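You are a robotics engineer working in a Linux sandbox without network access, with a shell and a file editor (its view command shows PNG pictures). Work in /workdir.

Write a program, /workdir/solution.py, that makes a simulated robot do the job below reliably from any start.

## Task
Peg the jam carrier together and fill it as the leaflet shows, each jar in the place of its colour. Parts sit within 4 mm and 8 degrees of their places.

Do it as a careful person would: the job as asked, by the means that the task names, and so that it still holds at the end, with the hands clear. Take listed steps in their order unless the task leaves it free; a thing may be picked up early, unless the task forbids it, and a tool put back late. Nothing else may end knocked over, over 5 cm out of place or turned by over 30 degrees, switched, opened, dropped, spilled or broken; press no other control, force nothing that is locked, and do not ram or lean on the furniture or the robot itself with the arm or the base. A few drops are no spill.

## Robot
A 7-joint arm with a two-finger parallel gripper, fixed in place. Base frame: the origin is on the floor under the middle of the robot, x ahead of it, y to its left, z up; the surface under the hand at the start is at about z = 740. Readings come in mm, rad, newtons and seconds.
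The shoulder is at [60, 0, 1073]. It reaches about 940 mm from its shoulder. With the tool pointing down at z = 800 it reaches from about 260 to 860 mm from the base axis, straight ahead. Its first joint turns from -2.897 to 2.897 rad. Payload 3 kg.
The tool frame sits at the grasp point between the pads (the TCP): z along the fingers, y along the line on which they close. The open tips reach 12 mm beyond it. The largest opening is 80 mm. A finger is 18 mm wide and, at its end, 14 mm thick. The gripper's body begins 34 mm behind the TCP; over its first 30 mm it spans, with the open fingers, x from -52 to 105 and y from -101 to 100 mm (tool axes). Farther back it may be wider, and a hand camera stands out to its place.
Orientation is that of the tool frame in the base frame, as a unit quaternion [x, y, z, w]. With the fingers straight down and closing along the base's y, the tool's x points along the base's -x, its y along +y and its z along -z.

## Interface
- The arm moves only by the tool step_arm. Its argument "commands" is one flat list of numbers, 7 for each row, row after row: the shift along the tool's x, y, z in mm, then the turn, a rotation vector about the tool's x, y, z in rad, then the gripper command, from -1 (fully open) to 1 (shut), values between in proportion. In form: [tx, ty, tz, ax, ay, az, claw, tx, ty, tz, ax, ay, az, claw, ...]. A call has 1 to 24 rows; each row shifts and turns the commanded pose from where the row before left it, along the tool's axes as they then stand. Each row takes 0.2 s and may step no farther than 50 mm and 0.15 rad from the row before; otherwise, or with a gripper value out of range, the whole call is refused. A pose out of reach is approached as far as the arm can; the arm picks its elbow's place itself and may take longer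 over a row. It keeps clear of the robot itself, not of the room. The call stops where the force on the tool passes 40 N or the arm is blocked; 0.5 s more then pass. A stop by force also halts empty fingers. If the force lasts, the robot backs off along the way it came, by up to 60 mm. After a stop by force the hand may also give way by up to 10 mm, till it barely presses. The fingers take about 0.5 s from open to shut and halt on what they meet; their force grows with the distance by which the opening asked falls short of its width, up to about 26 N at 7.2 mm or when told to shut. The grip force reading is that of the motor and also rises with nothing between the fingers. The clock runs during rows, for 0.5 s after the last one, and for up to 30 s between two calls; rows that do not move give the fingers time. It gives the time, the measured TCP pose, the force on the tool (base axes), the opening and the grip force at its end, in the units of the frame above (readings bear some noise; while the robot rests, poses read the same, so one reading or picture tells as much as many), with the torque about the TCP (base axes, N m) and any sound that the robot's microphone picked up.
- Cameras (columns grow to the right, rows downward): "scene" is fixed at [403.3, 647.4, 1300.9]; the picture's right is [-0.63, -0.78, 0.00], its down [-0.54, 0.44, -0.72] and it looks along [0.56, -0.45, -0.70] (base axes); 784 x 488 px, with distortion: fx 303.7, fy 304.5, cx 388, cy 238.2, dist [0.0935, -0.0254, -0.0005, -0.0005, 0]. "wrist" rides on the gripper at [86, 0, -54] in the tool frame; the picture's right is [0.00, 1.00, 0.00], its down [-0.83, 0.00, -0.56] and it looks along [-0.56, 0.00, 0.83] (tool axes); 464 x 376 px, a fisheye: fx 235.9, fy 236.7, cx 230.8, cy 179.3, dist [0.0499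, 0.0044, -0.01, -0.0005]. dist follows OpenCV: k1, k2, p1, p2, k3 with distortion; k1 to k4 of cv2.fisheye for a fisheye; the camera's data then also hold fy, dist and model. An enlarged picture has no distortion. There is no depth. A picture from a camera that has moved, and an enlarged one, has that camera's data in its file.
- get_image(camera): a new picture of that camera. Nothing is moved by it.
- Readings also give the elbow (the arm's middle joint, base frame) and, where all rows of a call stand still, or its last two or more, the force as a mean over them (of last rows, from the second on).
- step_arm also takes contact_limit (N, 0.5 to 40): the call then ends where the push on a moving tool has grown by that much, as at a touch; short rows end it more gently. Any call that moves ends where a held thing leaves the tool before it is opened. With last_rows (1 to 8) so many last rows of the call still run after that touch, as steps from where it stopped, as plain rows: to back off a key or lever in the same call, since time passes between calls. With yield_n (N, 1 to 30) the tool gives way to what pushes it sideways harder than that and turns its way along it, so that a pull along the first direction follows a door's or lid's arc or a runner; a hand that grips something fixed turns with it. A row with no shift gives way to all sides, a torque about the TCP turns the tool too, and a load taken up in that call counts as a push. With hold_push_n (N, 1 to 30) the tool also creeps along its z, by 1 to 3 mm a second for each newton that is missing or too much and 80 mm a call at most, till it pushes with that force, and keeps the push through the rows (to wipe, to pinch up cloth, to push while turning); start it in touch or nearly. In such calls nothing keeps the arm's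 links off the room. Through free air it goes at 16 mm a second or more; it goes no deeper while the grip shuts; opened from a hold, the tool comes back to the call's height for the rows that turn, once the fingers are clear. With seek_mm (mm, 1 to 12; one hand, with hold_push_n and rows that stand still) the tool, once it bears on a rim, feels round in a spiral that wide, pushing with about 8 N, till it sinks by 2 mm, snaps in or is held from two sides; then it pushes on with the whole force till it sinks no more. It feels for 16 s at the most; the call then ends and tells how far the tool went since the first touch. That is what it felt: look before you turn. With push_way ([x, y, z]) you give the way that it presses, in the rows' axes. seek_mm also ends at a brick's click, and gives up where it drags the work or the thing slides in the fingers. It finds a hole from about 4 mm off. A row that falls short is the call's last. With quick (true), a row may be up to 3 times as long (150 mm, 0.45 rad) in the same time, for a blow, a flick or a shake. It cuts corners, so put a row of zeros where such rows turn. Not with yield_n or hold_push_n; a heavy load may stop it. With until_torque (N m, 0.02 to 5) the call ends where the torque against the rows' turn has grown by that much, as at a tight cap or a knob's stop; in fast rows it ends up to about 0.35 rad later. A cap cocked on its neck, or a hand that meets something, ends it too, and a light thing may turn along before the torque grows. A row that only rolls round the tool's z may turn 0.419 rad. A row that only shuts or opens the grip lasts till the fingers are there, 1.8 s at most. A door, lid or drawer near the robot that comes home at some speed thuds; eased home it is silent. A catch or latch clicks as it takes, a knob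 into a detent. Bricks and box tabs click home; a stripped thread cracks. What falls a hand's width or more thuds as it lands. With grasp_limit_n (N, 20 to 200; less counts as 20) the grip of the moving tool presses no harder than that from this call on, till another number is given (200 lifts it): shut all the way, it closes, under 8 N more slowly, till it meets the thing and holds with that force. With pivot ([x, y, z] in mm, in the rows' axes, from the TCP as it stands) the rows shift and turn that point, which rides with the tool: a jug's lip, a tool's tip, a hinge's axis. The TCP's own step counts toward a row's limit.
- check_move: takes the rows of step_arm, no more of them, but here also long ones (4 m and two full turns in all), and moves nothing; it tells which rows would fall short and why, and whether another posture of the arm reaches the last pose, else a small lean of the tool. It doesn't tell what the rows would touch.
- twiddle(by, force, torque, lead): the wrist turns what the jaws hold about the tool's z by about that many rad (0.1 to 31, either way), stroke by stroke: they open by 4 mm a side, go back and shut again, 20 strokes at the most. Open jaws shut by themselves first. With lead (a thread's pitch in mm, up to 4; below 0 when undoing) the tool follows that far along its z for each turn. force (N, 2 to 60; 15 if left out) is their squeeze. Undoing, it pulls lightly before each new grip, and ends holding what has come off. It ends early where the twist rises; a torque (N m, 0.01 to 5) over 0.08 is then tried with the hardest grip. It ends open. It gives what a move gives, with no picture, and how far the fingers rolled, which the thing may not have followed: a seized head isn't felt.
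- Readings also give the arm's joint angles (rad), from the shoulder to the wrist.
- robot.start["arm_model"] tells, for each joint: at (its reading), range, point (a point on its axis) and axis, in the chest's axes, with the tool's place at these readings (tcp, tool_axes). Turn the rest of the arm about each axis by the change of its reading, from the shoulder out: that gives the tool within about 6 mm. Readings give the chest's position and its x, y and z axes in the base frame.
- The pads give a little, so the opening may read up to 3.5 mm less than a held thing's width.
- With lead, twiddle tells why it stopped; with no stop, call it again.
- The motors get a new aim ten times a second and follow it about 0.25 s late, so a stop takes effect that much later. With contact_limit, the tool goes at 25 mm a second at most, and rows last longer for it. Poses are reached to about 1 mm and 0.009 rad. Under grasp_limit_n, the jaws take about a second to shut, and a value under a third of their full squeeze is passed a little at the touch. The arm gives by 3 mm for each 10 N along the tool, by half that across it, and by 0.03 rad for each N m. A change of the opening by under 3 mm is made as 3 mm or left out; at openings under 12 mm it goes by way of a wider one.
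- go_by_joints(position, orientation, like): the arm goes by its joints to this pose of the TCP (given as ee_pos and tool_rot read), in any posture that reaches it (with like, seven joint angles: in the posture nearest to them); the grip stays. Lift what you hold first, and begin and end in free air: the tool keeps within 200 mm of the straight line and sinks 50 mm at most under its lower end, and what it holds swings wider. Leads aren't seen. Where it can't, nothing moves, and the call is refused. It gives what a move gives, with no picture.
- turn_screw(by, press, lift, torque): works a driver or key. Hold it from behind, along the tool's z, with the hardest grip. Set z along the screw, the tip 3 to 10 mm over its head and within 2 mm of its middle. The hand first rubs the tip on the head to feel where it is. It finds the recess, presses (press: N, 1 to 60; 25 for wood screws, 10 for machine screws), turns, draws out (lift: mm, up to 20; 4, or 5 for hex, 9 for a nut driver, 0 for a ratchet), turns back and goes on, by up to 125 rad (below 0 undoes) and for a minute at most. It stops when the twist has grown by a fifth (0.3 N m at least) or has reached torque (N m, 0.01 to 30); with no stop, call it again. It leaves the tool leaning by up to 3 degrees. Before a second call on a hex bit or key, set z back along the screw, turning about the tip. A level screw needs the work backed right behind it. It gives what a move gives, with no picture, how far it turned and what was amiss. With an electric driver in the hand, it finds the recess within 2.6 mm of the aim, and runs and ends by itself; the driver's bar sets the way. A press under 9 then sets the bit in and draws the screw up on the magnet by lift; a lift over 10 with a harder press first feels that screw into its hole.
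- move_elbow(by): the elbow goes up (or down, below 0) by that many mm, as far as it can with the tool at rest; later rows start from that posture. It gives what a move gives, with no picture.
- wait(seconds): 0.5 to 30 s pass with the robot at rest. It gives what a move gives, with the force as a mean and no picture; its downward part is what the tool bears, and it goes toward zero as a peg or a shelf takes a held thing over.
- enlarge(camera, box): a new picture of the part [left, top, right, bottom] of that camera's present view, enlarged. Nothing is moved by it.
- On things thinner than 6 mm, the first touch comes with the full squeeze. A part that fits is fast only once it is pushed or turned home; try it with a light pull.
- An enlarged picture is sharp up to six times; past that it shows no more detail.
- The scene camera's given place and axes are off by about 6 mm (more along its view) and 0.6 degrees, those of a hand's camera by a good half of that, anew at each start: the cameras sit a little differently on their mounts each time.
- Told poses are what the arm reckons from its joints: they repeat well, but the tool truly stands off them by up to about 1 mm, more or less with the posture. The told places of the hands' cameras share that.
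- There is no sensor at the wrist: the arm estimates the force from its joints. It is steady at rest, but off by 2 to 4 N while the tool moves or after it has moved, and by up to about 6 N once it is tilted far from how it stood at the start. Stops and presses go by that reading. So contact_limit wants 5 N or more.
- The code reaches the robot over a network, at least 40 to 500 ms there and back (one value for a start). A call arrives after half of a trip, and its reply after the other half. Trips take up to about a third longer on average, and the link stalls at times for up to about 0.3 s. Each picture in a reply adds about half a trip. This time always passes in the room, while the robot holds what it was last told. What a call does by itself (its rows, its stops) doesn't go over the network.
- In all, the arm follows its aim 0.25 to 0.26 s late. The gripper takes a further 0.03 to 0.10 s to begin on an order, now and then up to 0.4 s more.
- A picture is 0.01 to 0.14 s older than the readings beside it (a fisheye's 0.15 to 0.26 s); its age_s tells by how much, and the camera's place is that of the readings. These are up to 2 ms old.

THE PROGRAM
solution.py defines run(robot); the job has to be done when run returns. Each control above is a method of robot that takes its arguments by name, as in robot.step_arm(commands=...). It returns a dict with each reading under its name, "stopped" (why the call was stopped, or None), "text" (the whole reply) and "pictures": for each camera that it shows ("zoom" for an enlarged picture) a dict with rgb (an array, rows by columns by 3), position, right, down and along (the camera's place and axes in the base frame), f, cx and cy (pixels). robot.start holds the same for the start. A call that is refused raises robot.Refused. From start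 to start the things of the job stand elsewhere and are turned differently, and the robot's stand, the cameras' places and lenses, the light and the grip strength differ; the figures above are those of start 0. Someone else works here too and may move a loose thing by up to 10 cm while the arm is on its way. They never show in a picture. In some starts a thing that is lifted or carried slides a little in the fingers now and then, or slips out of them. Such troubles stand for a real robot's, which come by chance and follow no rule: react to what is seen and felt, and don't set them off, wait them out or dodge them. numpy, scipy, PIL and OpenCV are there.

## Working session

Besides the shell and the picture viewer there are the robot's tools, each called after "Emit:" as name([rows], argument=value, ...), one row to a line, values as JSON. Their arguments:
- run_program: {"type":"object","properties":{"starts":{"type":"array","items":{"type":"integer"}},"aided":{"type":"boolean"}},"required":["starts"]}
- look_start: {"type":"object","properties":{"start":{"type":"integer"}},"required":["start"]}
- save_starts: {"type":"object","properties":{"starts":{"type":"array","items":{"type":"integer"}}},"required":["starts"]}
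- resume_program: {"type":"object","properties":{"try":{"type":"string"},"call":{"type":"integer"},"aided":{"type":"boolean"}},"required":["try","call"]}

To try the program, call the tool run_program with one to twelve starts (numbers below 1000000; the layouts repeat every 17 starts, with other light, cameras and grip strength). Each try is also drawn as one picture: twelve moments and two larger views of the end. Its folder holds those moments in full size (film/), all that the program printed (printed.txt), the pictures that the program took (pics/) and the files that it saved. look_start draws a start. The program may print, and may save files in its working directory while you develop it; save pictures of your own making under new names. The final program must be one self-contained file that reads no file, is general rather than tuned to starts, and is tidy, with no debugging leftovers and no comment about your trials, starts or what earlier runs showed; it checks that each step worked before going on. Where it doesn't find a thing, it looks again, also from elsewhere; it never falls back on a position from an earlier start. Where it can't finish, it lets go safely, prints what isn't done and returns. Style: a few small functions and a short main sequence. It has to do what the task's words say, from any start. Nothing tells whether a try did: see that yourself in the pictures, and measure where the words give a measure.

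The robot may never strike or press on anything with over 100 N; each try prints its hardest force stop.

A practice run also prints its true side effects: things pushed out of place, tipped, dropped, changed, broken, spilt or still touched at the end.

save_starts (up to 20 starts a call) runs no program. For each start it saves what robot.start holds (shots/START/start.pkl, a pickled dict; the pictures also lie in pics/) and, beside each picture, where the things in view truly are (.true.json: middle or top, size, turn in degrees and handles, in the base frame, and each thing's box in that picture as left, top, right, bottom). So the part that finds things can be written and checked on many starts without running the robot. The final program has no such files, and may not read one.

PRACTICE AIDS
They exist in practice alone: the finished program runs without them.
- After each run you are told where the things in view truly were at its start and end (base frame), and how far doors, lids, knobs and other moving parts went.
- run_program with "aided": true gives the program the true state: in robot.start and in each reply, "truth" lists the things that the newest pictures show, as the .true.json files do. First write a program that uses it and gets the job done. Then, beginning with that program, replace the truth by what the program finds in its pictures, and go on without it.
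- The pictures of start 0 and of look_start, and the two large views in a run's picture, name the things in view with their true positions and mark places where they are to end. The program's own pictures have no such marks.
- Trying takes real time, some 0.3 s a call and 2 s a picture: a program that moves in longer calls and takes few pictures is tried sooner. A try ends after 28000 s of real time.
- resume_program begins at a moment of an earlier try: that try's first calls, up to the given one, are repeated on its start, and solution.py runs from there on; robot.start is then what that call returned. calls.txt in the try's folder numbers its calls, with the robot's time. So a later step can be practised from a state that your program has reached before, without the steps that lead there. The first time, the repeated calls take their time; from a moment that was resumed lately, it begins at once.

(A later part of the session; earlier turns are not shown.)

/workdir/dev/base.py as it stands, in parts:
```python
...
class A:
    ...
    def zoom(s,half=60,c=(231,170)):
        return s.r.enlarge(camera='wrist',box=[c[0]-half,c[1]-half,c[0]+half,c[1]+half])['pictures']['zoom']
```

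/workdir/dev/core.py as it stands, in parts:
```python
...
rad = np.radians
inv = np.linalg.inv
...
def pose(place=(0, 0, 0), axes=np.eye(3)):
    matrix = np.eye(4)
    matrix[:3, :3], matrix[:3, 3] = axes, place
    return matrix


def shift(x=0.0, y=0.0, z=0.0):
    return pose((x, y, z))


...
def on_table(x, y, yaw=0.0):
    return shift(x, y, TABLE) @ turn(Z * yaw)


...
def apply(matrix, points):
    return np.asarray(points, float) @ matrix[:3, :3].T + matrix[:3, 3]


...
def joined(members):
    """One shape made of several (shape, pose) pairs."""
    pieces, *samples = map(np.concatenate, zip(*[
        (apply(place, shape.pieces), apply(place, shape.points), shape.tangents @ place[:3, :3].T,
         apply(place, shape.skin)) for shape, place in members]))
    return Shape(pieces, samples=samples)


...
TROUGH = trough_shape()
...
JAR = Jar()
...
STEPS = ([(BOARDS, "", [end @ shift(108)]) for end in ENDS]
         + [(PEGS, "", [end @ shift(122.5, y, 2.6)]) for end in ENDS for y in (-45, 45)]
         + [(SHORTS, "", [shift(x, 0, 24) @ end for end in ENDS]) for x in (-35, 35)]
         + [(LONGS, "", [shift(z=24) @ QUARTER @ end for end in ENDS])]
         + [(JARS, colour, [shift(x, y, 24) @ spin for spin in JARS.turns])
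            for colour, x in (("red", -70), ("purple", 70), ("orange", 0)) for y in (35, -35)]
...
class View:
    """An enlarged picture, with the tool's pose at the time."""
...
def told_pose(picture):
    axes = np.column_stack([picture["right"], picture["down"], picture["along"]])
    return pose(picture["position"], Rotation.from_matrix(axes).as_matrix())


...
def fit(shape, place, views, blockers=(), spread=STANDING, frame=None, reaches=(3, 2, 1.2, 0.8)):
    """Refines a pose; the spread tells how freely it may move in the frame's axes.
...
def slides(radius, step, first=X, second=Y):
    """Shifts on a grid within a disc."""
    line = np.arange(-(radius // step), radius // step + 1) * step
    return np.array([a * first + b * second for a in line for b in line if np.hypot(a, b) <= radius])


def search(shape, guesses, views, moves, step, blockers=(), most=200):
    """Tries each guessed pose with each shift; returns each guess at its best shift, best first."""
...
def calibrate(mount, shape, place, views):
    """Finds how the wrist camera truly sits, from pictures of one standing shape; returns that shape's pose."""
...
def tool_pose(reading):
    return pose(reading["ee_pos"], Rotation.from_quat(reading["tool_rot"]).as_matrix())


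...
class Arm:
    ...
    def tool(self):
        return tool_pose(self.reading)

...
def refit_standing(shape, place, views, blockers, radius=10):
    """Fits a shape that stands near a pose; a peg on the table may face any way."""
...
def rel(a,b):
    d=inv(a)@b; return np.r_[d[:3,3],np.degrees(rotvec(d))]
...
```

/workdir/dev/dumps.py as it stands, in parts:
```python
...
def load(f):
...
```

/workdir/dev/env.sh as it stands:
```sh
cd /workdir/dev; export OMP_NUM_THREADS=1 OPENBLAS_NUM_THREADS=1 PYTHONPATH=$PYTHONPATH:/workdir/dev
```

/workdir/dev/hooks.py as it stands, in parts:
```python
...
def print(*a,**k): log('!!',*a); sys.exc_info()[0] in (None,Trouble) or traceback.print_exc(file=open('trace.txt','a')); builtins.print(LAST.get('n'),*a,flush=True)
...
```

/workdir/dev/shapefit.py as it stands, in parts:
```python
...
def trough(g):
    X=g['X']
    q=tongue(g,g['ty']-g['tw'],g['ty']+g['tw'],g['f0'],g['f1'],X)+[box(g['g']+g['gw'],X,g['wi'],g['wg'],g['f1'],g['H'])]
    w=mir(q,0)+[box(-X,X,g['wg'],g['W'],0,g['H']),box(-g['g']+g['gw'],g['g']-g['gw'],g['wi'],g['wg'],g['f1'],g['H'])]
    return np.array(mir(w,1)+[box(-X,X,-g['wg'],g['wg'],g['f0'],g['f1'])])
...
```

Emit:
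run_program(starts=[47,48,49,50,51,52,53,54,55,56])

```text
start 47: the program ran to its end; ended at 380 s after 200 calls; force stops 1, the hardest at 40 N; side effects: none; picture: runs/034_start47/film.png
truly, at the start (base frame, mm): carrier trough middle [677.0, -53.0, 770.0], turned 15.0 degrees; end board middle [558.0, 305.0, 826.0], turned -86.0 degrees; short divider middle [565.0, 220.0, 763.0], turned -86.0 degrees; end board middle [561.0, 263.0, 826.0], turned -86.0 degrees; short divider middle [567.0, 180.0, 763.0], turned -86.0 degrees; long divider middle [570.0, 140.0, 763.0], turned 4.0 degrees; handle bar middle [475.0, -61.0, 746.0], turned -92.0 degrees; peg middle [628.0, 388.0, 766.0], turned 9.0 degrees; peg middle [564.0, 364.0, 766.0], turned 143.0 degrees; peg middle [705.0, 104.0, 766.0], turned 173.0 degrees; peg middle [817.0, 109.0, 766.0], turned -101.0 degrees; peg middle [687.0, 361.0, 766.0], turned -39.0 degrees; peg middle [770.0, 296.0, 766.0], turned -67.0 degrees; strawberry jam jar middle [519.0, -324.0, 773.0], turned -21.0 degrees; strawberry jam jar middle [696.0, -572.0, 773.0], turned 55.0 degrees; peach jam jar middle [675.0, -372.0, 773.0], turned 60.0 degrees
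truly, at the end (base frame, mm): carrier trough middle [657.0, -72.0, 770.0], turned 69.0 degrees; end board middle [697.0, 30.0, 821.0], turned -111.0 degrees; short divider middle [565.0, 220.0, 763.0], turned -86.0 degrees; end board middle [618.0, -173.0, 821.0], turned 69.0 degrees; short divider middle [567.0, 180.0, 763.0], turned -86.0 degrees; long divider middle [570.0, 140.0, 763.0], turned 4.0 degrees; handle bar middle [475.0, -61.0, 746.0], turned -92.0 degrees; peg middle [628.0, 388.0, 766.0], turned 9.0 degrees; peg middle [564.0, 364.0, 766.0], turned 143.0 degrees; peg middle [704.0, 70.0, 747.0], turned -134.0 degrees; peg middle [817.0, 109.0, 766.0], turned -101.0 degrees; peg middle [687.0, 361.0, 766.0], turned -39.0 degrees; peg middle [770.0, 296.0, 766.0], turned -67.0 degrees; strawberry jam jar middle [519.0, -324.0, 773.0], turned -21.0 degrees; peach jam jar middle [675.0, -372.0, 773.0], turned 60.0 degrees; peach jam jar middle [569.0, -544.0, 773.0], turned -179.0 degrees
the fingers missed the peg; trying again
I find no way to take the peg; trying again
I find no way to take the peg; trying again
I find no way to take the peg; trying again
I find no way to take the peg. Not done: peg, peg, peg, peg, short divider, short divider, long divider, red jar, red jar, purple jar, purple jar, orange jar, orange jar, handle, peg, peg.

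start 48: the program ran to its end; ended at 1152 s after 736 calls; force stops 0; side effects: none; picture: runs/034_start48/film.png
truly, at the start (base frame, mm): carrier trough middle [485.0, 283.0, 770.0], turned -45.0 degrees; end board middle [182.0, 545.0, 826.0], turned -49.0 degrees; short divider middle [239.0, 480.0, 763.0], turned -49.0 degrees; end board middle [210.0, 513.0, 826.0], turned -49.0 degrees; short divider middle [265.0, 450.0, 763.0], turned -49.0 degrees; long divider middle [291.0, 420.0, 763.0], turned 41.0 degrees; handle bar middle [424.0, 176.0, 746.0], turned -47.0 degrees; peg middle [484.0, 661.0, 766.0], turned -62.0 degrees; peg middle [420.0, 692.0, 766.0], turned 11.0 degrees; peg middle [554.0, 498.0, 766.0], turned 121.0 degrees; peg middle [291.0, 287.0, 766.0], turned 138.0 degrees; peg middle [244.0, 674.0, 766.0], turned 38.0 degrees; peg middle [313.0, 667.0, 766.0], turned 58.0 degrees; strawberry jam jar middle [569.0, 39.0, 773.0], turned 21.0 degrees; strawberry jam jar middle [729.0, 289.0, 773.0], turned 112.0 degrees; peach jam jar middle [691.0, 140.0, 773.0], turned -165.0 degrees
truly, at the end (base frame, mm): carrier trough middle [484.0, 283.0, 770.0], turned -45.0 degrees; end board middle [407.0, 360.0, 821.0], turned -45.0 degrees; short divider middle [508.0, 259.0, 782.0], turned -45.0 degrees; end board middle [562.0, 206.0, 821.0], turned 135.0 degrees; short divider middle [459.0, 308.0, 782.0], turned 135.0 degrees; long divider middle [483.0, 284.0, 782.0], turned 136.0 degrees; handle bar middle [484.0, 284.0, 877.0], turned -45.0 degrees; peg middle [429.0, 402.0, 769.0], turned 135.0 degrees; peg middle [571.0, 196.0, 889.0], turned -45.0 degrees; peg middle [603.0, 229.0, 769.0],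 turned 135.0 degrees; peg middle [539.0, 165.0, 769.0], turned -45.0 degrees; peg middle [397.0, 371.0, 889.0], turned 135.0 degrees; peg middle [365.0, 338.0, 769.0], turned 135.0 degrees; strawberry jam jar middle [409.0, 309.0, 797.0], turned -73.0 degrees; strawberry jam jar middle [458.0, 357.0, 797.0], turned 42.0 degrees; peach jam jar middle [459.0, 259.0, 797.0], turned -165.0 degrees
The carrier is pegged together and filled.

start 49: the program ran to its end; ended at 1191 s after 704 calls; force stops 0; side effects: none; picture: runs/034_start49/film.png
truly, at the start (base frame, mm): carrier trough middle [452.0, 305.0, 770.0], turned -48.0 degrees; end board middle [98.0, 552.0, 826.0], turned -38.0 degrees; short divider middle [166.0, 500.0, 763.0], turned -38.0 degrees; end board middle [131.0, 527.0, 826.0], turned -38.0 degrees; short divider middle [197.0, 475.0, 763.0], turned -38.0 degrees; long divider middle [229.0, 451.0, 763.0], turned 52.0 degrees; handle bar middle [480.0, 52.0, 746.0], turned -63.0 degrees; peg middle [517.0, 497.0, 766.0], turned -152.0 degrees; peg middle [223.0, 666.0, 766.0], turned 19.0 degrees; peg middle [239.0, 718.0, 766.0], turned 156.0 degrees; peg middle [467.0, 506.0, 766.0], turned -64.0 degrees; peg middle [558.0, 452.0, 766.0], turned 170.0 degrees; peg middle [579.0, 357.0, 766.0], turned -60.0 degrees; strawberry jam jar middle [640.0, -90.0, 773.0], turned -111.0 degrees; strawberry jam jar middle [890.0, 195.0, 773.0], turned -47.0 degrees; peach jam jar middle [743.0, 40.0, 773.0], turned 120.0 degrees
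truly, at the end (base frame, mm): carrier trough middle [450.0, 306.0, 770.0], turned -48.0 degrees; end board middle [379.0, 387.0, 821.0], turned -48.0 degrees; short divider middle [474.0, 280.0, 782.0], turned -48.0 degrees; end board middle [523.0, 224.0, 821.0], turned 132.0 degrees; short divider middle [428.0, 332.0, 782.0], turned 132.0 degrees; long divider middle [451.0, 306.0, 782.0], turned -48.0 degrees; handle bar middle [480.0, 52.0, 746.0], turned -63.0 degrees; peg middle [335.0, 367.0, 769.0], turned -48.0 degrees; peg middle [223.0, 666.0, 766.0], turned 19.0 degrees; peg middle [239.0, 718.0, 766.0], turned 156.0 degrees; peg middle [402.0, 427.0, 769.0], turned -48.0 degrees; peg middle [566.0, 244.0, 769.0], turned 132.0 degrees; peg middle [499.0, 184.0, 769.0], turned 132.0 degrees; strawberry jam jar middle [379.0, 336.0, 797.0], turned 165.0 degrees; strawberry jam jar middle [431.0, 381.0, 797.0], turned 135.0 degrees; peach jam jar middle [743.0, 40.0, 773.0], turned 120.0 degrees
the long divider did not go in; trying again
the fingers missed the jar; trying again
the fingers missed the jar; trying again
I find no way to take the jar; trying again
I find no way to take the jar; trying again
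I find no way to take the jar; trying again
I find no way to take the jar. Not done: purple jar, orange jar, orange jar, handle, peg, peg.

start 50: the program ran to its end; ended at 1353 s after 881 calls; force stops 0; side effects: none; picture: runs/034_start50/film.png
truly, at the start (base frame, mm): carrier trough middle [552.0, 198.0, 770.0], turned -45.0 degrees; end board middle [247.0, 390.0, 826.0], turned -46.0 degrees; short divider middle [307.0, 328.0, 763.0], turned -46.0 degrees; end board middle [276.0, 360.0, 826.0], turned -46.0 degrees; short divider middle [335.0, 299.0, 763.0], turned -46.0 degrees; long divider middle [362.0, 270.0, 763.0], turned 44.0 degrees; handle bar middle [555.0, -8.0, 746.0], turned -57.0 degrees; peg middle [473.0, 611.0, 766.0], turned -98.0 degrees; peg middle [529.0, 643.0, 766.0], turned -29.0 degrees; peg middle [639.0, 358.0, 766.0], turned 105.0 degrees; peg middle [291.0, 558.0, 766.0], turned 168.0 degrees; peg middle [694.0, 300.0, 766.0], turned -109.0 degrees; peg middle [672.0, 238.0, 766.0], turned -170.0 degrees; strawberry jam jar middle [754.0, 185.0, 773.0], turned 113.0 degrees; strawberry jam jar middle [894.0, 67.0, 773.0], turned -70.0 degrees; peach jam jar middle [760.0, 49.0, 773.0], turned 131.0 degrees
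truly, at the end (base frame, mm): carrier trough middle [554.0, 163.0, 770.0], turned -80.0 degrees; end board middle [535.0, 269.0, 821.0], turned -80.0 degrees; short divider middle [560.0, 128.0, 782.0], turned -80.0 degrees; end board middle [573.0, 55.0, 821.0], turned 100.0 degrees; short divider middle [548.0, 197.0, 782.0], turned 100.0 degrees; long divider middle [554.0, 162.0, 782.0], turned 100.0 degrees; handle bar middle [554.0, 162.0, 877.0], turned -80.0 degrees; peg middle [489.0, 276.0, 769.0], turned 100.0 degrees; peg middle [532.0, 283.0, 889.0], turned -79.0 degrees; peg middle [578.0, 291.0, 769.0], turned 100.0 degrees; peg middle [576.0, 42.0, 889.0], turned -80.0 degrees; peg middle [531.0, 34.0, 769.0], turned 100.0 degrees; strawberry jam jar middle [576.0, 238.0, 797.0], turned 15.0 degrees; strawberry jam jar middle [508.0, 225.0, 797.0], turned -48.0 degrees; peach jam jar middle [588.0, 169.0, 797.0], turned -27.0 degrees; peach jam jar middle [519.0, 156.0, 797.0], turned 178.0 degrees
The carrier is pegged together and filled.

start 51: the program ran to its end; ended at 1435 s after 898 calls; force stops 0; side effects: none; picture: runs/034_start51/film.png
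truly, at the start (base frame, mm): carrier trough middle [583.0, 99.0, 770.0], turned -91.0 degrees; end board middle [522.0, 512.0, 826.0], turned -93.0 degrees; short divider middle [517.0, 426.0, 763.0], turned -93.0 degrees; end board middle [519.0, 470.0, 826.0], turned -93.0 degrees; short divider middle [515.0, 386.0, 763.0], turned -93.0 degrees; long divider middle [512.0, 346.0, 763.0], turned -3.0 degrees; handle bar middle [468.0, -191.0, 746.0], turned -91.0 degrees; peg middle [455.0, 286.0, 766.0], turned 53.0 degrees; peg middle [567.0, 595.0, 766.0], turned 44.0 degrees; peg middle [516.0, 276.0, 766.0], turned -154.0 degrees; peg middle [814.0, 412.0, 766.0], turned 160.0 degrees; peg middle [673.0, 276.0, 766.0], turned 144.0 degrees; peg middle [707.0, 307.0, 766.0], turned 98.0 degrees; strawberry jam jar middle [413.0, 83.0, 773.0], turned -170.0 degrees; strawberry jam jar middle [737.0, -208.0, 773.0], turned -100.0 degrees; peach jam jar middle [574.0, -198.0, 773.0], turned -63.0 degrees
truly, at the end (base frame, mm): carrier trough middle [576.0, 103.0, 770.0], turned -88.0 degrees; end board middle [573.0, 211.0, 821.0], turned -88.0 degrees; short divider middle [577.0, 68.0, 782.0], turned -88.0 degrees; end board middle [579.0, -7.0, 821.0], turned 92.0 degrees; short divider middle [575.0, 138.0, 782.0], turned 92.0 degrees; long divider middle [576.0, 104.0, 782.0], turned 92.0 degrees; handle bar middle [575.0, 102.0, 877.0], turned -88.0 degrees; peg middle [535.0, -21.0, 769.0], turned -88.0 degrees; peg middle [572.0, 226.0, 889.0], turned -89.0 degrees; peg middle [624.0, -19.0, 769.0], turned 92.0 degrees; peg middle [527.0, 224.0, 769.0], turned 92.0 degrees; peg middle [579.0, -20.0, 889.0], turned 91.0 degrees; strawberry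 jam jar middle [608.0, 174.0, 797.0], turned 83.0 degrees; strawberry jam jar middle [538.0, 173.0, 797.0], turned -168.0 degrees; peach jam jar middle [611.0, 104.0, 797.0], turned -34.0 degrees; peach jam jar middle [541.0, 102.0, 797.0], turned 138.0 degrees
the jar is not where it was; trying again
The carrier is pegged together and filled.

start 52: the program ran to its end; ended at 1440 s after 892 calls; force stops 0; side effects: none; picture: runs/034_start52/film.png
truly, at the start (base frame, mm): carrier trough middle [699.0, 295.0, 770.0], turned -39.0 degrees; end board middle [268.0, 467.0, 826.0], turned -41.0 degrees; short divider middle [333.0, 411.0, 763.0], turned -41.0 degrees; end board middle [300.0, 440.0, 826.0], turned -41.0 degrees; short divider middle [363.0, 385.0, 763.0], turned -41.0 degrees; long divider middle [393.0, 358.0, 763.0], turned 49.0 degrees; handle bar middle [548.0, 91.0, 746.0], turned -49.0 degrees; peg middle [511.0, 629.0, 766.0], turned -112.0 degrees; peg middle [550.0, 594.0, 766.0], turned -52.0 degrees; peg middle [480.0, 366.0, 766.0], turned -172.0 degrees; peg middle [248.0, 545.0, 766.0], turned 138.0 degrees; peg middle [596.0, 491.0, 766.0], turned 111.0 degrees; peg middle [524.0, 461.0, 766.0], turned -115.0 degrees; strawberry jam jar middle [929.0, -156.0, 773.0], turned -34.0 degrees; strawberry jam jar middle [807.0, -119.0, 773.0], turned -96.0 degrees; peach jam jar middle [665.0, 85.0, 773.0], turned -66.0 degrees
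truly, at the end (base frame, mm): carrier trough middle [618.0, 297.0, 770.0], turned -70.0 degrees; end board middle [581.0, 400.0, 821.0], turned -70.0 degrees; short divider middle [630.0, 264.0, 782.0], turned 110.0 degrees; end board middle [655.0, 194.0, 821.0], turned 110.0 degrees; short divider middle [606.0, 329.0, 782.0], turned -70.0 degrees; long divider middle [618.0, 296.0, 782.0], turned 110.0 degrees; handle bar middle [618.0, 297.0, 877.0], turned -70.0 degrees; peg middle [534.0, 398.0, 769.0], turned 110.0 degrees; peg middle [660.0, 181.0, 889.0], turned 109.0 degrees; peg middle [617.0, 166.0, 769.0], turned -70.0 degrees; peg middle [576.0, 413.0, 889.0], turned 110.0 degrees; peg middle [619.0, 428.0, 769.0], turned 110.0 degrees; strawberry jam jar middle [562.0, 352.0, 797.0], turned 37.0 degrees; strawberry jam jar middle [628.0, 375.0, 797.0], turned 25.0 degrees; peach jam jar middle [585.0, 285.0, 797.0], turned -39.0 degrees; peach jam jar middle [651.0, 309.0, 797.0], turned 162.0 degrees
The carrier is pegged together and filled.

start 53: the program ran to its end; ended at 1528 s after 1017 calls; force stops 0; side effects: none; picture: runs/034_start53/film.png
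truly, at the start (base frame, mm): carrier trough middle [521.0, 442.0, 770.0], turned -143.0 degrees; end board middle [172.0, 635.0, 826.0], turned -43.0 degrees; short divider middle [234.0, 576.0, 763.0], turned -43.0 degrees; end board middle [202.0, 606.0, 826.0], turned -43.0 degrees; short divider middle [264.0, 549.0, 763.0], turned -43.0 degrees; long divider middle [293.0, 521.0, 763.0], turned 47.0 degrees; handle bar middle [440.0, 235.0, 746.0], turned -44.0 degrees; peg middle [528.0, 644.0, 766.0], turned 153.0 degrees; peg middle [329.0, 736.0, 747.0], turned -79.0 degrees; peg middle [283.0, 735.0, 766.0], turned 46.0 degrees; peg middle [94.0, 653.0, 766.0], turned -39.0 degrees; peg middle [233.0, 389.0, 766.0], turned -29.0 degrees; peg middle [367.0, 803.0, 766.0], turned -146.0 degrees; strawberry jam jar middle [833.0, 168.0, 773.0], turned 28.0 degrees; strawberry jam jar middle [619.0, 109.0, 773.0], turned 171.0 degrees; peach jam jar middle [839.0, 13.0, 773.0], turned 60.0 degrees
truly, at the end (base frame, mm): carrier trough middle [480.0, 383.0, 770.0], turned -47.0 degrees; end board middle [406.0, 462.0, 821.0], turned -47.0 degrees; short divider middle [505.0, 357.0, 782.0], turned 133.0 degrees; end board middle [555.0, 304.0, 821.0], turned 133.0 degrees; short divider middle [457.0, 409.0, 782.0], turned -47.0 degrees; long divider middle [481.0, 383.0, 782.0], turned 133.0 degrees; handle bar middle [480.0, 383.0, 877.0], turned -46.0 degrees; peg middle [395.0, 472.0, 889.0], turned 134.0 degrees; peg middle [429.0, 503.0, 769.0], turned -47.0 degrees; peg middle [363.0, 441.0, 769.0], turned -47.0 degrees; peg middle [532.0, 263.0, 769.0], turned -47.0 degrees; peg middle [564.0, 295.0, 889.0], turned -46.0 degrees; strawberry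 jam jar middle [406.0, 410.0, 797.0], turned 53.0 degrees; strawberry jam jar middle [457.0, 458.0, 797.0], turned 126.0 degrees; peach jam jar middle [454.0, 359.0, 797.0], turned -107.0 degrees; peach jam jar middle [505.0, 408.0, 797.0], turned 146.0 degrees
the arm stopped: stopped in row 3: the held thing left the tool; the commanded pose is now the measured one; trying again
The carrier is pegged together and filled.

start 54: the program ran to its end; ended at 1344 s after 571 calls; force stops 0; side effects: none; picture: runs/034_start54/film.png
truly, at the start (base frame, mm): carrier trough middle [306.0, 590.0, 770.0], turned -102.0 degrees; end board middle [-60.0, 482.0, 826.0], turned 1.0 degrees; short divider middle [26.0, 484.0, 763.0], turned 1.0 degrees; end board middle [-18.0, 483.0, 826.0], turned 1.0 degrees; short divider middle [66.0, 485.0, 763.0], turned 1.0 degrees; long divider middle [106.0, 485.0, 763.0], turned 91.0 degrees; handle bar middle [375.0, 382.0, 746.0], turned 172.0 degrees; peg middle [-38.0, 655.0, 766.0], turned 26.0 degrees; peg middle [25.0, 775.0, 766.0], turned -1.0 degrees; peg middle [163.0, 524.0, 766.0], turned 101.0 degrees; peg middle [-95.0, 672.0, 766.0], turned 22.0 degrees; peg middle [130.0, 749.0, 766.0], turned -152.0 degrees; peg middle [167.0, 615.0, 766.0], turned 43.0 degrees; strawberry jam jar middle [669.0, 608.0, 773.0], turned 52.0 degrees; strawberry jam jar middle [456.0, 481.0, 773.0], turned -178.0 degrees; peach jam jar middle [624.0, 515.0, 773.0], turned -77.0 degrees
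truly, at the end (base frame, mm): carrier trough middle [331.0, 562.0, 770.0], turned -27.0 degrees; end board middle [-194.0, 665.0, 821.0], turned -24.0 degrees; short divider middle [26.0, 484.0, 763.0], turned 1.0 degrees; end board middle [429.0, 514.0, 821.0], turned 153.0 degrees; short divider middle [66.0, 484.0, 763.0], turned 1.0 degrees; long divider middle [106.0, 485.0, 763.0], turned 91.0 degrees; handle bar middle [375.0, 382.0, 746.0], turned 172.0 degrees; peg middle [-38.0, 655.0, 766.0], turned 26.0 degrees; peg middle [25.0, 775.0, 766.0], turned -1.0 degrees; peg middle [163.0, 524.0, 766.0], turned 101.0 degrees; peg middle [-95.0, 672.0, 766.0], turned 22.0 degrees; peg middle [130.0, 749.0, 766.0], turned -152.0 degrees; peg middle [153.0, 594.0, 747.0], turned 62.0 degrees; strawberry jam jar middle [669.0, 608.0, 773.0], turned 52.0 degrees; strawberry jam jar middle [-180.0, 443.0, 773.0], turned 69.0 degrees; peach jam jar middle [624.0, 515.0, 773.0], turned -77.0 degrees
the end board did not go in; trying again
the end board did not go in; trying again
the end board did not go in; trying again
the end board did not go in. Not done: end board, peg, peg, peg, peg, short divider, short divider, long divider, red jar, red jar, purple jar, purple jar, orange jar, orange jar, handle, peg, peg.

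start 55: the program ran to its end; ended at 1726 s after 920 calls; force stops 0; side effects: none; picture: runs/034_start55/film.png
truly, at the start (base frame, mm): carrier trough middle [535.0, 260.0, 770.0], turned -41.0 degrees; end board middle [200.0, 523.0, 826.0], turned -48.0 degrees; short divider middle [257.0, 459.0, 763.0], turned -48.0 degrees; end board middle [228.0, 492.0, 826.0], turned -48.0 degrees; short divider middle [284.0, 429.0, 763.0], turned -48.0 degrees; long divider middle [311.0, 400.0, 763.0], turned 42.0 degrees; handle bar middle [412.0, 204.0, 746.0], turned -44.0 degrees; peg middle [343.0, 346.0, 766.0], turned -80.0 degrees; peg middle [352.0, 631.0, 766.0], turned -138.0 degrees; peg middle [136.0, 560.0, 766.0], turned -44.0 degrees; peg middle [356.0, 724.0, 766.0], turned 125.0 degrees; peg middle [684.0, 293.0, 766.0], turned 7.0 degrees; peg middle [398.0, 374.0, 766.0], turned -12.0 degrees; strawberry jam jar middle [938.0, 115.0, 773.0], turned -51.0 degrees; strawberry jam jar middle [636.0, 54.0, 773.0], turned -43.0 degrees; peach jam jar middle [705.0, -104.0, 773.0], turned -129.0 degrees
truly, at the end (base frame, mm): carrier trough middle [541.0, 327.0, 770.0], turned -73.0 degrees; end board middle [509.0, 430.0, 821.0], turned -73.0 degrees; short divider middle [552.0, 293.0, 782.0], turned -73.0 degrees; end board middle [572.0, 222.0, 821.0], turned 107.0 degrees; short divider middle [531.0, 360.0, 782.0], turned -73.0 degrees; long divider middle [542.0, 327.0, 782.0], turned -73.0 degrees; handle bar middle [541.0, 326.0, 877.0], turned -73.0 degrees; peg middle [549.0, 458.0, 769.0], turned 107.0 degrees; peg middle [463.0, 431.0, 769.0], turned 107.0 degrees; peg middle [505.0, 444.0, 889.0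], turned -73.0 degrees; peg middle [576.0, 208.0, 889.0], turned 107.0 degrees; peg middle [534.0, 196.0, 769.0], turned -73.0 degrees; strawberry jam jar middle [488.0, 384.0, 797.0], turned -16.0 degrees; strawberry jam jar middle [553.0, 404.0, 797.0], turned -125.0 degrees; peach jam jar middle [508.0, 317.0, 797.0], turned -52.0 degrees; peach jam jar middle [576.0, 337.0, 797.0], turned -1.0 degrees
the carrier is not where it was; trying again
the jar is not where it was; trying again
The carrier is pegged together and filled.

start 56: the program ran to its end; ended at 1912 s after 1102 calls; force stops 0; side effects: none; picture: runs/034_start56/film.png
truly, at the start (base frame, mm): carrier trough middle [527.0, 265.0, 770.0], turned -49.0 degrees; end board middle [238.0, 496.0, 826.0], turned -50.0 degrees; short divider middle [293.0, 430.0, 763.0], turned -50.0 degrees; end board middle [265.0, 463.0, 826.0], turned -50.0 degrees; short divider middle [319.0, 399.0, 763.0], turned -50.0 degrees; long divider middle [344.0, 369.0, 763.0], turned 40.0 degrees; handle bar middle [438.0, 180.0, 746.0], turned -48.0 degrees; peg middle [543.0, 415.0, 766.0], turned -24.0 degrees; peg middle [580.0, 481.0, 766.0], turned -78.0 degrees; peg middle [607.0, 457.0, 766.0], turned 34.0 degrees; peg middle [421.0, 691.0, 766.0], turned 40.0 degrees; peg middle [269.0, 627.0, 766.0], turned -161.0 degrees; peg middle [644.0, 319.0, 766.0], turned 127.0 degrees; strawberry jam jar middle [600.0, 33.0, 773.0], turned 77.0 degrees; strawberry jam jar middle [838.0, 130.0, 773.0], turned -88.0 degrees; peach jam jar middle [822.0, -7.0, 773.0], turned -53.0 degrees
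truly, at the end (base frame, mm): carrier trough middle [547.0, 248.0, 770.0], turned -49.0 degrees; end board middle [475.0, 328.0, 821.0], turned -49.0 degrees; short divider middle [570.0, 222.0, 782.0], turned 131.0 degrees; end board middle [619.0, 165.0, 821.0], turned 131.0 degrees; short divider middle [524.0, 275.0, 782.0], turned -49.0 degrees; long divider middle [547.0, 249.0, 782.0], turned 131.0 degrees; handle bar middle [757.0, -1.0, 746.0], turned -67.0 degrees; peg middle [500.0, 370.0, 769.0], turned -49.0 degrees; peg middle [432.0, 310.0, 769.0], turned -49.0 degrees; peg middle [662.0, 185.0, 769.0], turned -49.0 degrees; peg middle [421.0, 691.0, 766.0], turned 40.0 degrees; peg middle [269.0, 627.0, 766.0], turned -161.0 degrees; strawberry jam jar middle [474.0, 280.0, 797.0], turned -175.0 degrees; strawberry jam jar middle [526.0, 323.0, 797.0], turned 65.0 degrees; peach jam jar middle [822.0, -7.0, 773.0], turned -53.0 degrees; peach jam jar middle [704.0, -39.0, 773.0], turned -131.0 degrees
the arm stopped: stopped in row 3: the held thing left the tool; the commanded pose is now the measured one; trying again
the long divider did not go in; trying again
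the jar is not where it was; trying again
the arm stopped: stopped in row 4: the held thing left the tool; the commanded pose is now the measured one; trying again
I cannot find the jar; trying again
I cannot find the jar; trying again
I cannot find the jar; trying again
I cannot find the jar. Not done: purple jar, orange jar, orange jar, handle, peg, peg.
```

```bash
cd /workdir/dev; . ./env.sh; cat > mp.py <<'E'
import sys,cv2,numpy as np,glob
run=sys.argv[1]; F=sorted(glob.glob(f'/workdir/runs/{run}/pics/*zoom.png'),key=lambda f:int(f.split('/')[-1].split('_')[0])); w=int(sys.argv[2]); cols=int(sys.argv[3])
idx=[i for a in sys.argv[4:] for i in (range(*map(int,a.split(':'))) if ':' in a else [int(a)])]
ims=[cv2.putText(cv2.resize(cv2.imread(F[i]),(w,w),interpolation=cv2.INTER_AREA),str(i%len(F)),(3,14),0,.5,(255,255,255),2) for i in idx]
ims+=[ims[0]*0]*(-len(ims)%cols); cv2.imwrite('/tmp/a.jpg',np.vstack([np.hstack(ims[i:i+cols]) for i in range(0,len(ims),cols)])); print(len(F))
E
python3 mp.py 034_start47 300 5 -16:-6; cp /tmp/a.jpg /tmp/b.jpg; python3 mp.py 034_start54 250 6 14:32
```

```text
55
125
```

View /tmp/b.jpg

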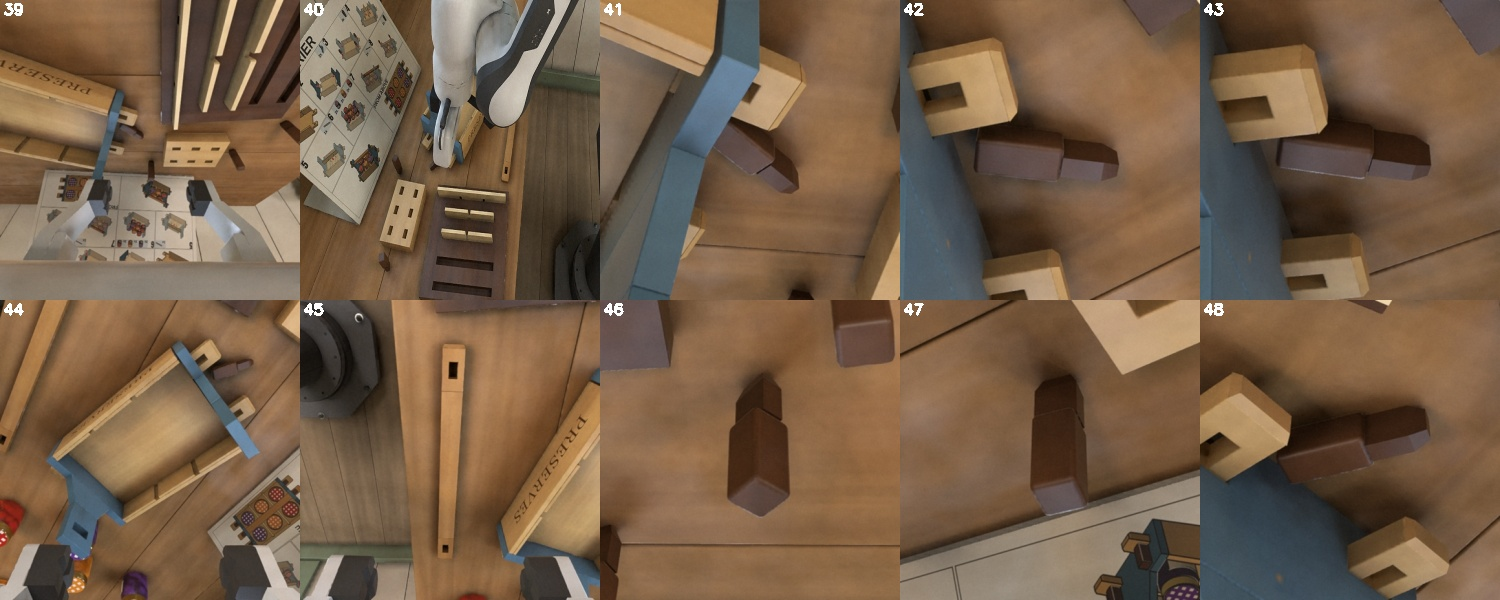

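View /tmp/a.jpg

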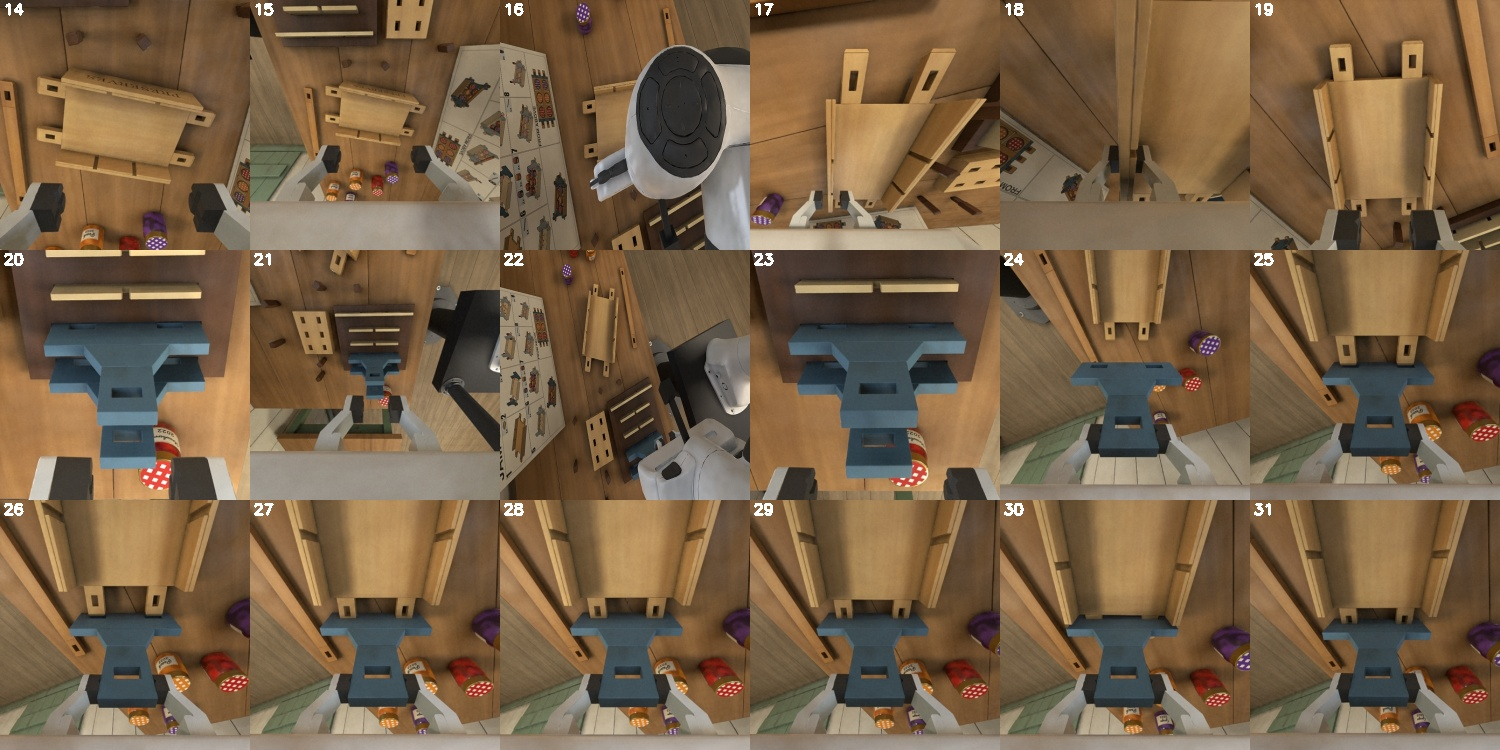

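```bash
cd /workdir/dev; . ./env.sh; python3 mp.py 034_start47 300 5 33:38; cp /tmp/a.jpg /tmp/b.jpg; python3 mp.py 034_start54 250 6 37:49; python3 -c "
import cv2,numpy as np
cv2.imwrite('/tmp/a.jpg',np.vstack([cv2.imread('/tmp/b.jpg'),cv2.imread('/tmp/a.jpg')]))"; awk '{printf "%s %s %s; ",$1,$2,$4}' ../runs/034_start47/calls.txt | grep -o "13[0-9] .*" | cut -c1-700
```

```text
55
125
130 232.1 go_by_joints; 131 233.7 step_arm; 132 234.9 wait; 133 235.2 enlarge; 134 266.5 wait; 135 266.8 enlarge; 136 267.1 enlarge; 137 268.4 step_arm; 138 271.7 go_by_joints; 139 274.9 step_arm; 140 276.1 wait; 141 276.4 enlarge; 142 279.7 step_arm; 143 280.8 step_arm; 144 281.7 step_arm; 145 282.9 step_arm; 146 284.4 step_arm; 147 285.6 step_arm; 148 287.1 step_arm; 149 288.5 go_by_joints; 150 289.7 wait; 151 289.9 enlarge; 152 291.4 step_arm; 153 294.1 go_by_joints; 154 295.1 go_by_joints; 155 296.3 wait; 156 296.6 enlarge; 157 297.0 enlarge; 158 301.0 go_by_joints; 159 302.2 wait; 160 302.5 enlarge; 161 304.6 go_by_joints; 162 305.8 wait; 163 306.0 enlarge; 164 311.9 go_by_joints; 165 3
```

View /tmp/a.jpg

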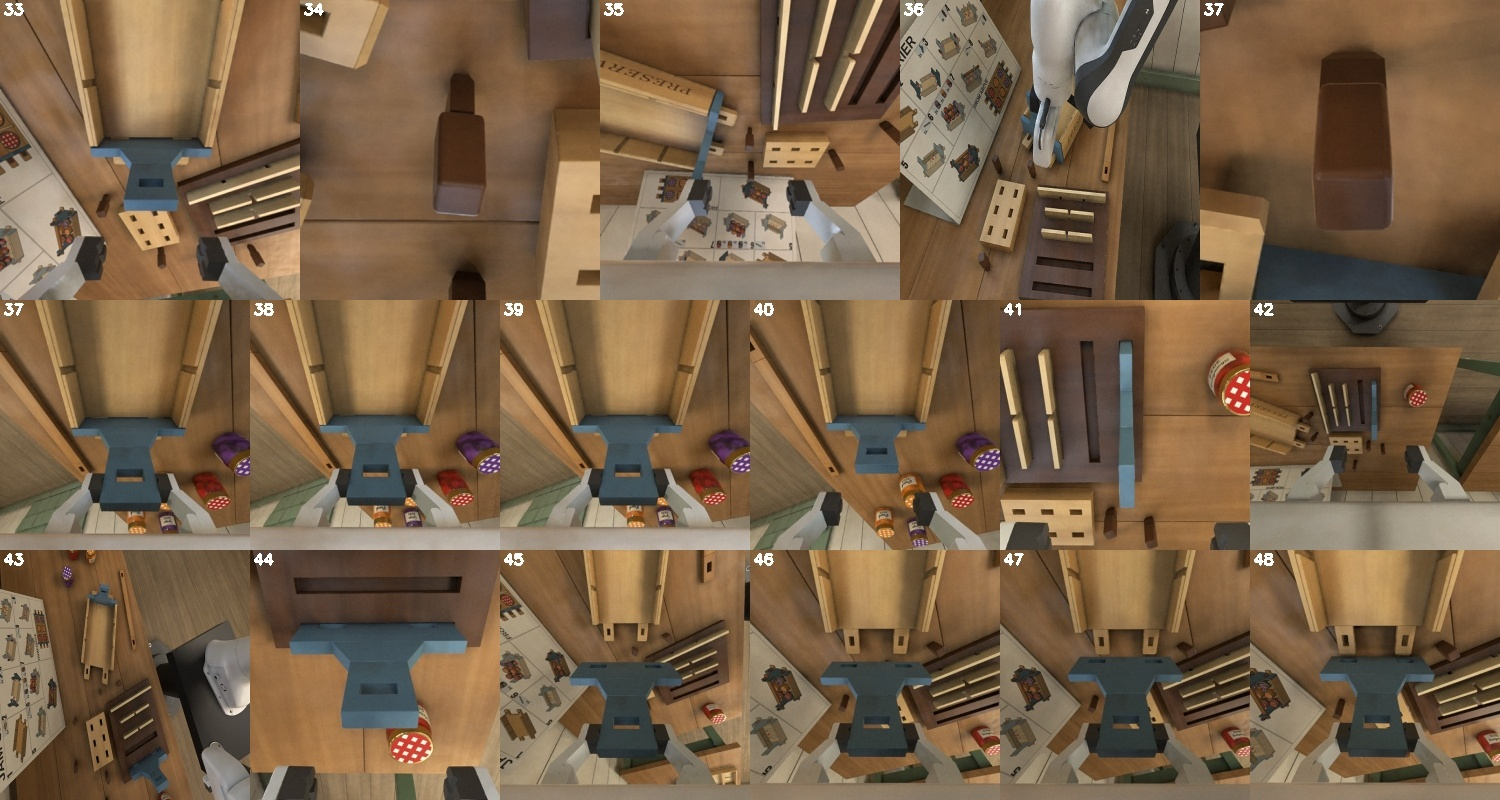

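```bash
cd /workdir/dev; . ./env.sh; python3 mp.py 034_start49 250 6 -26:-14; cp /tmp/a.jpg /tmp/b.jpg; python3 mp.py 034_start56 250 6 | tail -1; python3 - <<'E'
import glob,json
F=sorted(glob.glob('/workdir/runs/034_start56/pics/*zoom.json'),key=lambda f:int(f.split('/')[-1].split('_')[0]))
print([i for i,f in enumerate(F) if json.load(open(f))['position'][2]>1280][-14:],len(F))
E
```

```text
176
[116, 126, 135, 168, 184, 192, 201, 205, 211, 219, 222, 242, 254, 268] 288Traceback (most recent call last):
  File "/workdir/dev/mp.py", line 5, in <module>
    ims+=[ims[0]*0]*(-len(ims)%cols); cv2.imwrite('/tmp/a.jpg',np.vstack([np.hstack(ims[i:i+cols]) for i in range(0,len(ims),cols)])); print(len(F))
          ~~~^^^
IndexError: list index out of range
```

View /tmp/b.jpg

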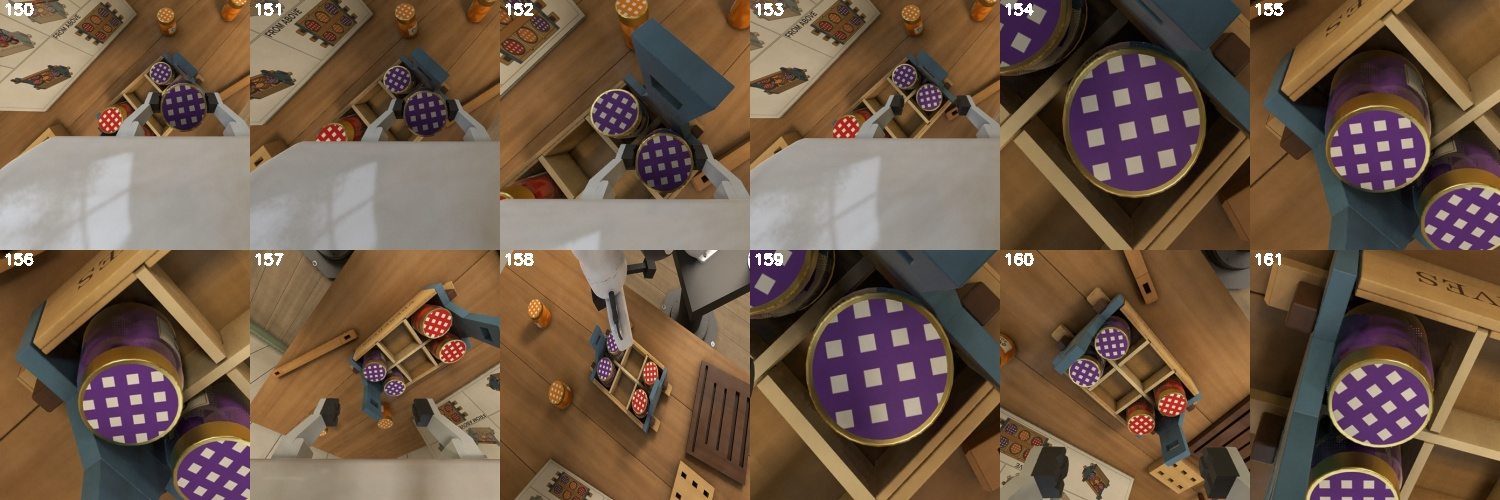

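```bash
cd /workdir/dev; . ./env.sh; cat > rp.py <<'E'
# views of a clean run, from its pics
import core,glob,json
from core import *
def views_of(run,trough,cal=None):
    F=sorted(glob.glob(f'/workdir/runs/{run}/pics/*zoom.json'),key=lambda f:int(f.split('/')[-1].split('_')[0]))
    w=json.load(open(f'/workdir/runs/{run}/pics/000_wrist.json')); cam=pose((86,0,-54),np.column_stack([Y,(-.83,0,-.56),(-.56,0,.83)]))
    st=pickle.load(open('/workdir/shots/0/start.pkl','rb')); cam=inv(tool_pose(st))@told_pose(st['pictures']['wrist'])
    mount=SimpleNamespace(pose=pose())
    def get(i,width=80):
        p=json.load(open(F[i])); p['rgb']=cv2.imread(F[i][:-4]+'png')[...,::-1].copy(); return View(p,told_pose(p)@inv(cam),width,mount)
    V=[get(i) for i in (cal or range(5,9))]; P=calibrate(mount,TROUGH,on_table(trough[0],trough[1],rad(trough[2])),V); P=calibrate(mount,TROUGH,P,V)
    print('cal',fit(TROUGH,P,V)[1],rel(pose(),mount.pose).round(1)); return get
def built(n): return joined([(TROUGH,pose())]+[(k.shape,s[0]) for k,_,s in STEPS[:n]])
np.set_printoptions(precision=1,suppress=True)
if __name__=='__main__':
    get=views_of('034_start49',(452,305,-48)); sh=built(12); C=on_table(450,306,rad(-48)); seat=shift(70,-35,24)
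    for i,w in ((150,54),(151,54),(152,54),(153,67),(154,67),(155,67),(157,67),(160,67),(161,67)):
        v=get(i,w); c,s=refit_standing(sh,C,[v],[]); z={150:100,151:40}.get(i,0); home=c@seat@shift(z=z)
        g=search(JAR,[home@shift(z=k) for k in (-6,-3,0,3,6)],[v],slides(10,1),1,[(sh,c)])[0]; p,t=fit(JAR,g,[v],[(sh,c)],(5,5,3,1e-5,1e-5,1e-5))
        print(i,'car',rel(C,c)[[0,1,5]],round(s,2),'jar',rel(home,p)[:3],round(t,2),'tool',apply(inv(c@seat),v.tool[:3,3]),'axes',(c[:3,:3].T@v.tool[:3,1:3]).T.round(2).tolist())
E
python3 rp.py; python3 mp.py 034_start56 250 6 218:236
```

```text
cal 0.9156678 [-3.6  0.5 -3.6 -0.2  0.3 -0.3]
150 car [ 1.2  0.7 -0.2] 0.72 jar [-0.9  0.2 -6.2] 0.79 tool [  1.1   0.5 154.6] axes [[0.71, -0.71, -0.0], [0.5, 0.5, -0.71]]
151 car [ 1.1  0.7 -0.2] 0.7 jar [1.7 2.5 3.8] 0.73 tool [  3.6   3.  109.2] axes [[0.71, -0.71, 0.01], [0.5, 0.5, -0.71]]
152 car [ 0.5  0.7 -0.2] 0.62 jar [2.6 1.8 3.8] 0.73 tool [ 4.5  2.6 69.6] axes [[0.71, -0.71, 0.01], [0.5, 0.5, -0.71]]
153 car [ 1.3  0.9 -0.2] 0.78 jar [5.9 5.9 3.1] 0.72 tool [  4.    2.5 129.8] axes [[0.71, -0.71, -0.0], [0.5, 0.5, -0.71]]
154 car [ 1.3  1.  -0.4] 0.81 jar [6.2 5.4 2.1] 0.81 tool [ 10.2   9.2 130.1] axes [[0.71, -0.7, -0.0], [0.5, 0.5, -0.71]]
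155 car [1.6 0.  0. ] 0.78 jar [5.2 4.7 1.5] 0.99 tool [-31.5 -33.2 211.6] axes [[-0.74, 0.67, -0.0], [-0.05, -0.05, -1.0]]
157 car [ 1.3 -0.1 -0.1] 0.81 jar [4.7 3.7 3.4] 0.89 tool [-31.8 -35.8 211.5] axes [[-0.75, 0.67, -0.0], [-0.05, -0.05, -1.0]]
160 car [ 1.6  0.4 -0.1] 0.77 jar [ 5.8  5.1 -0.6] 0.86 tool [  0.2 -28.1 301.1] axes [[-0.67, -0.75, -0.0], [0.06, -0.05, -1.0]]
161 car [ 1.2  1.1 -0.2] 0.84 jar [6.6 3.7 2.1] 0.99 tool [ 22.9 -48.8 211.4] axes [[-0.95, -0.31, -0.0], [0.02, -0.07, -1.0]]
288
```

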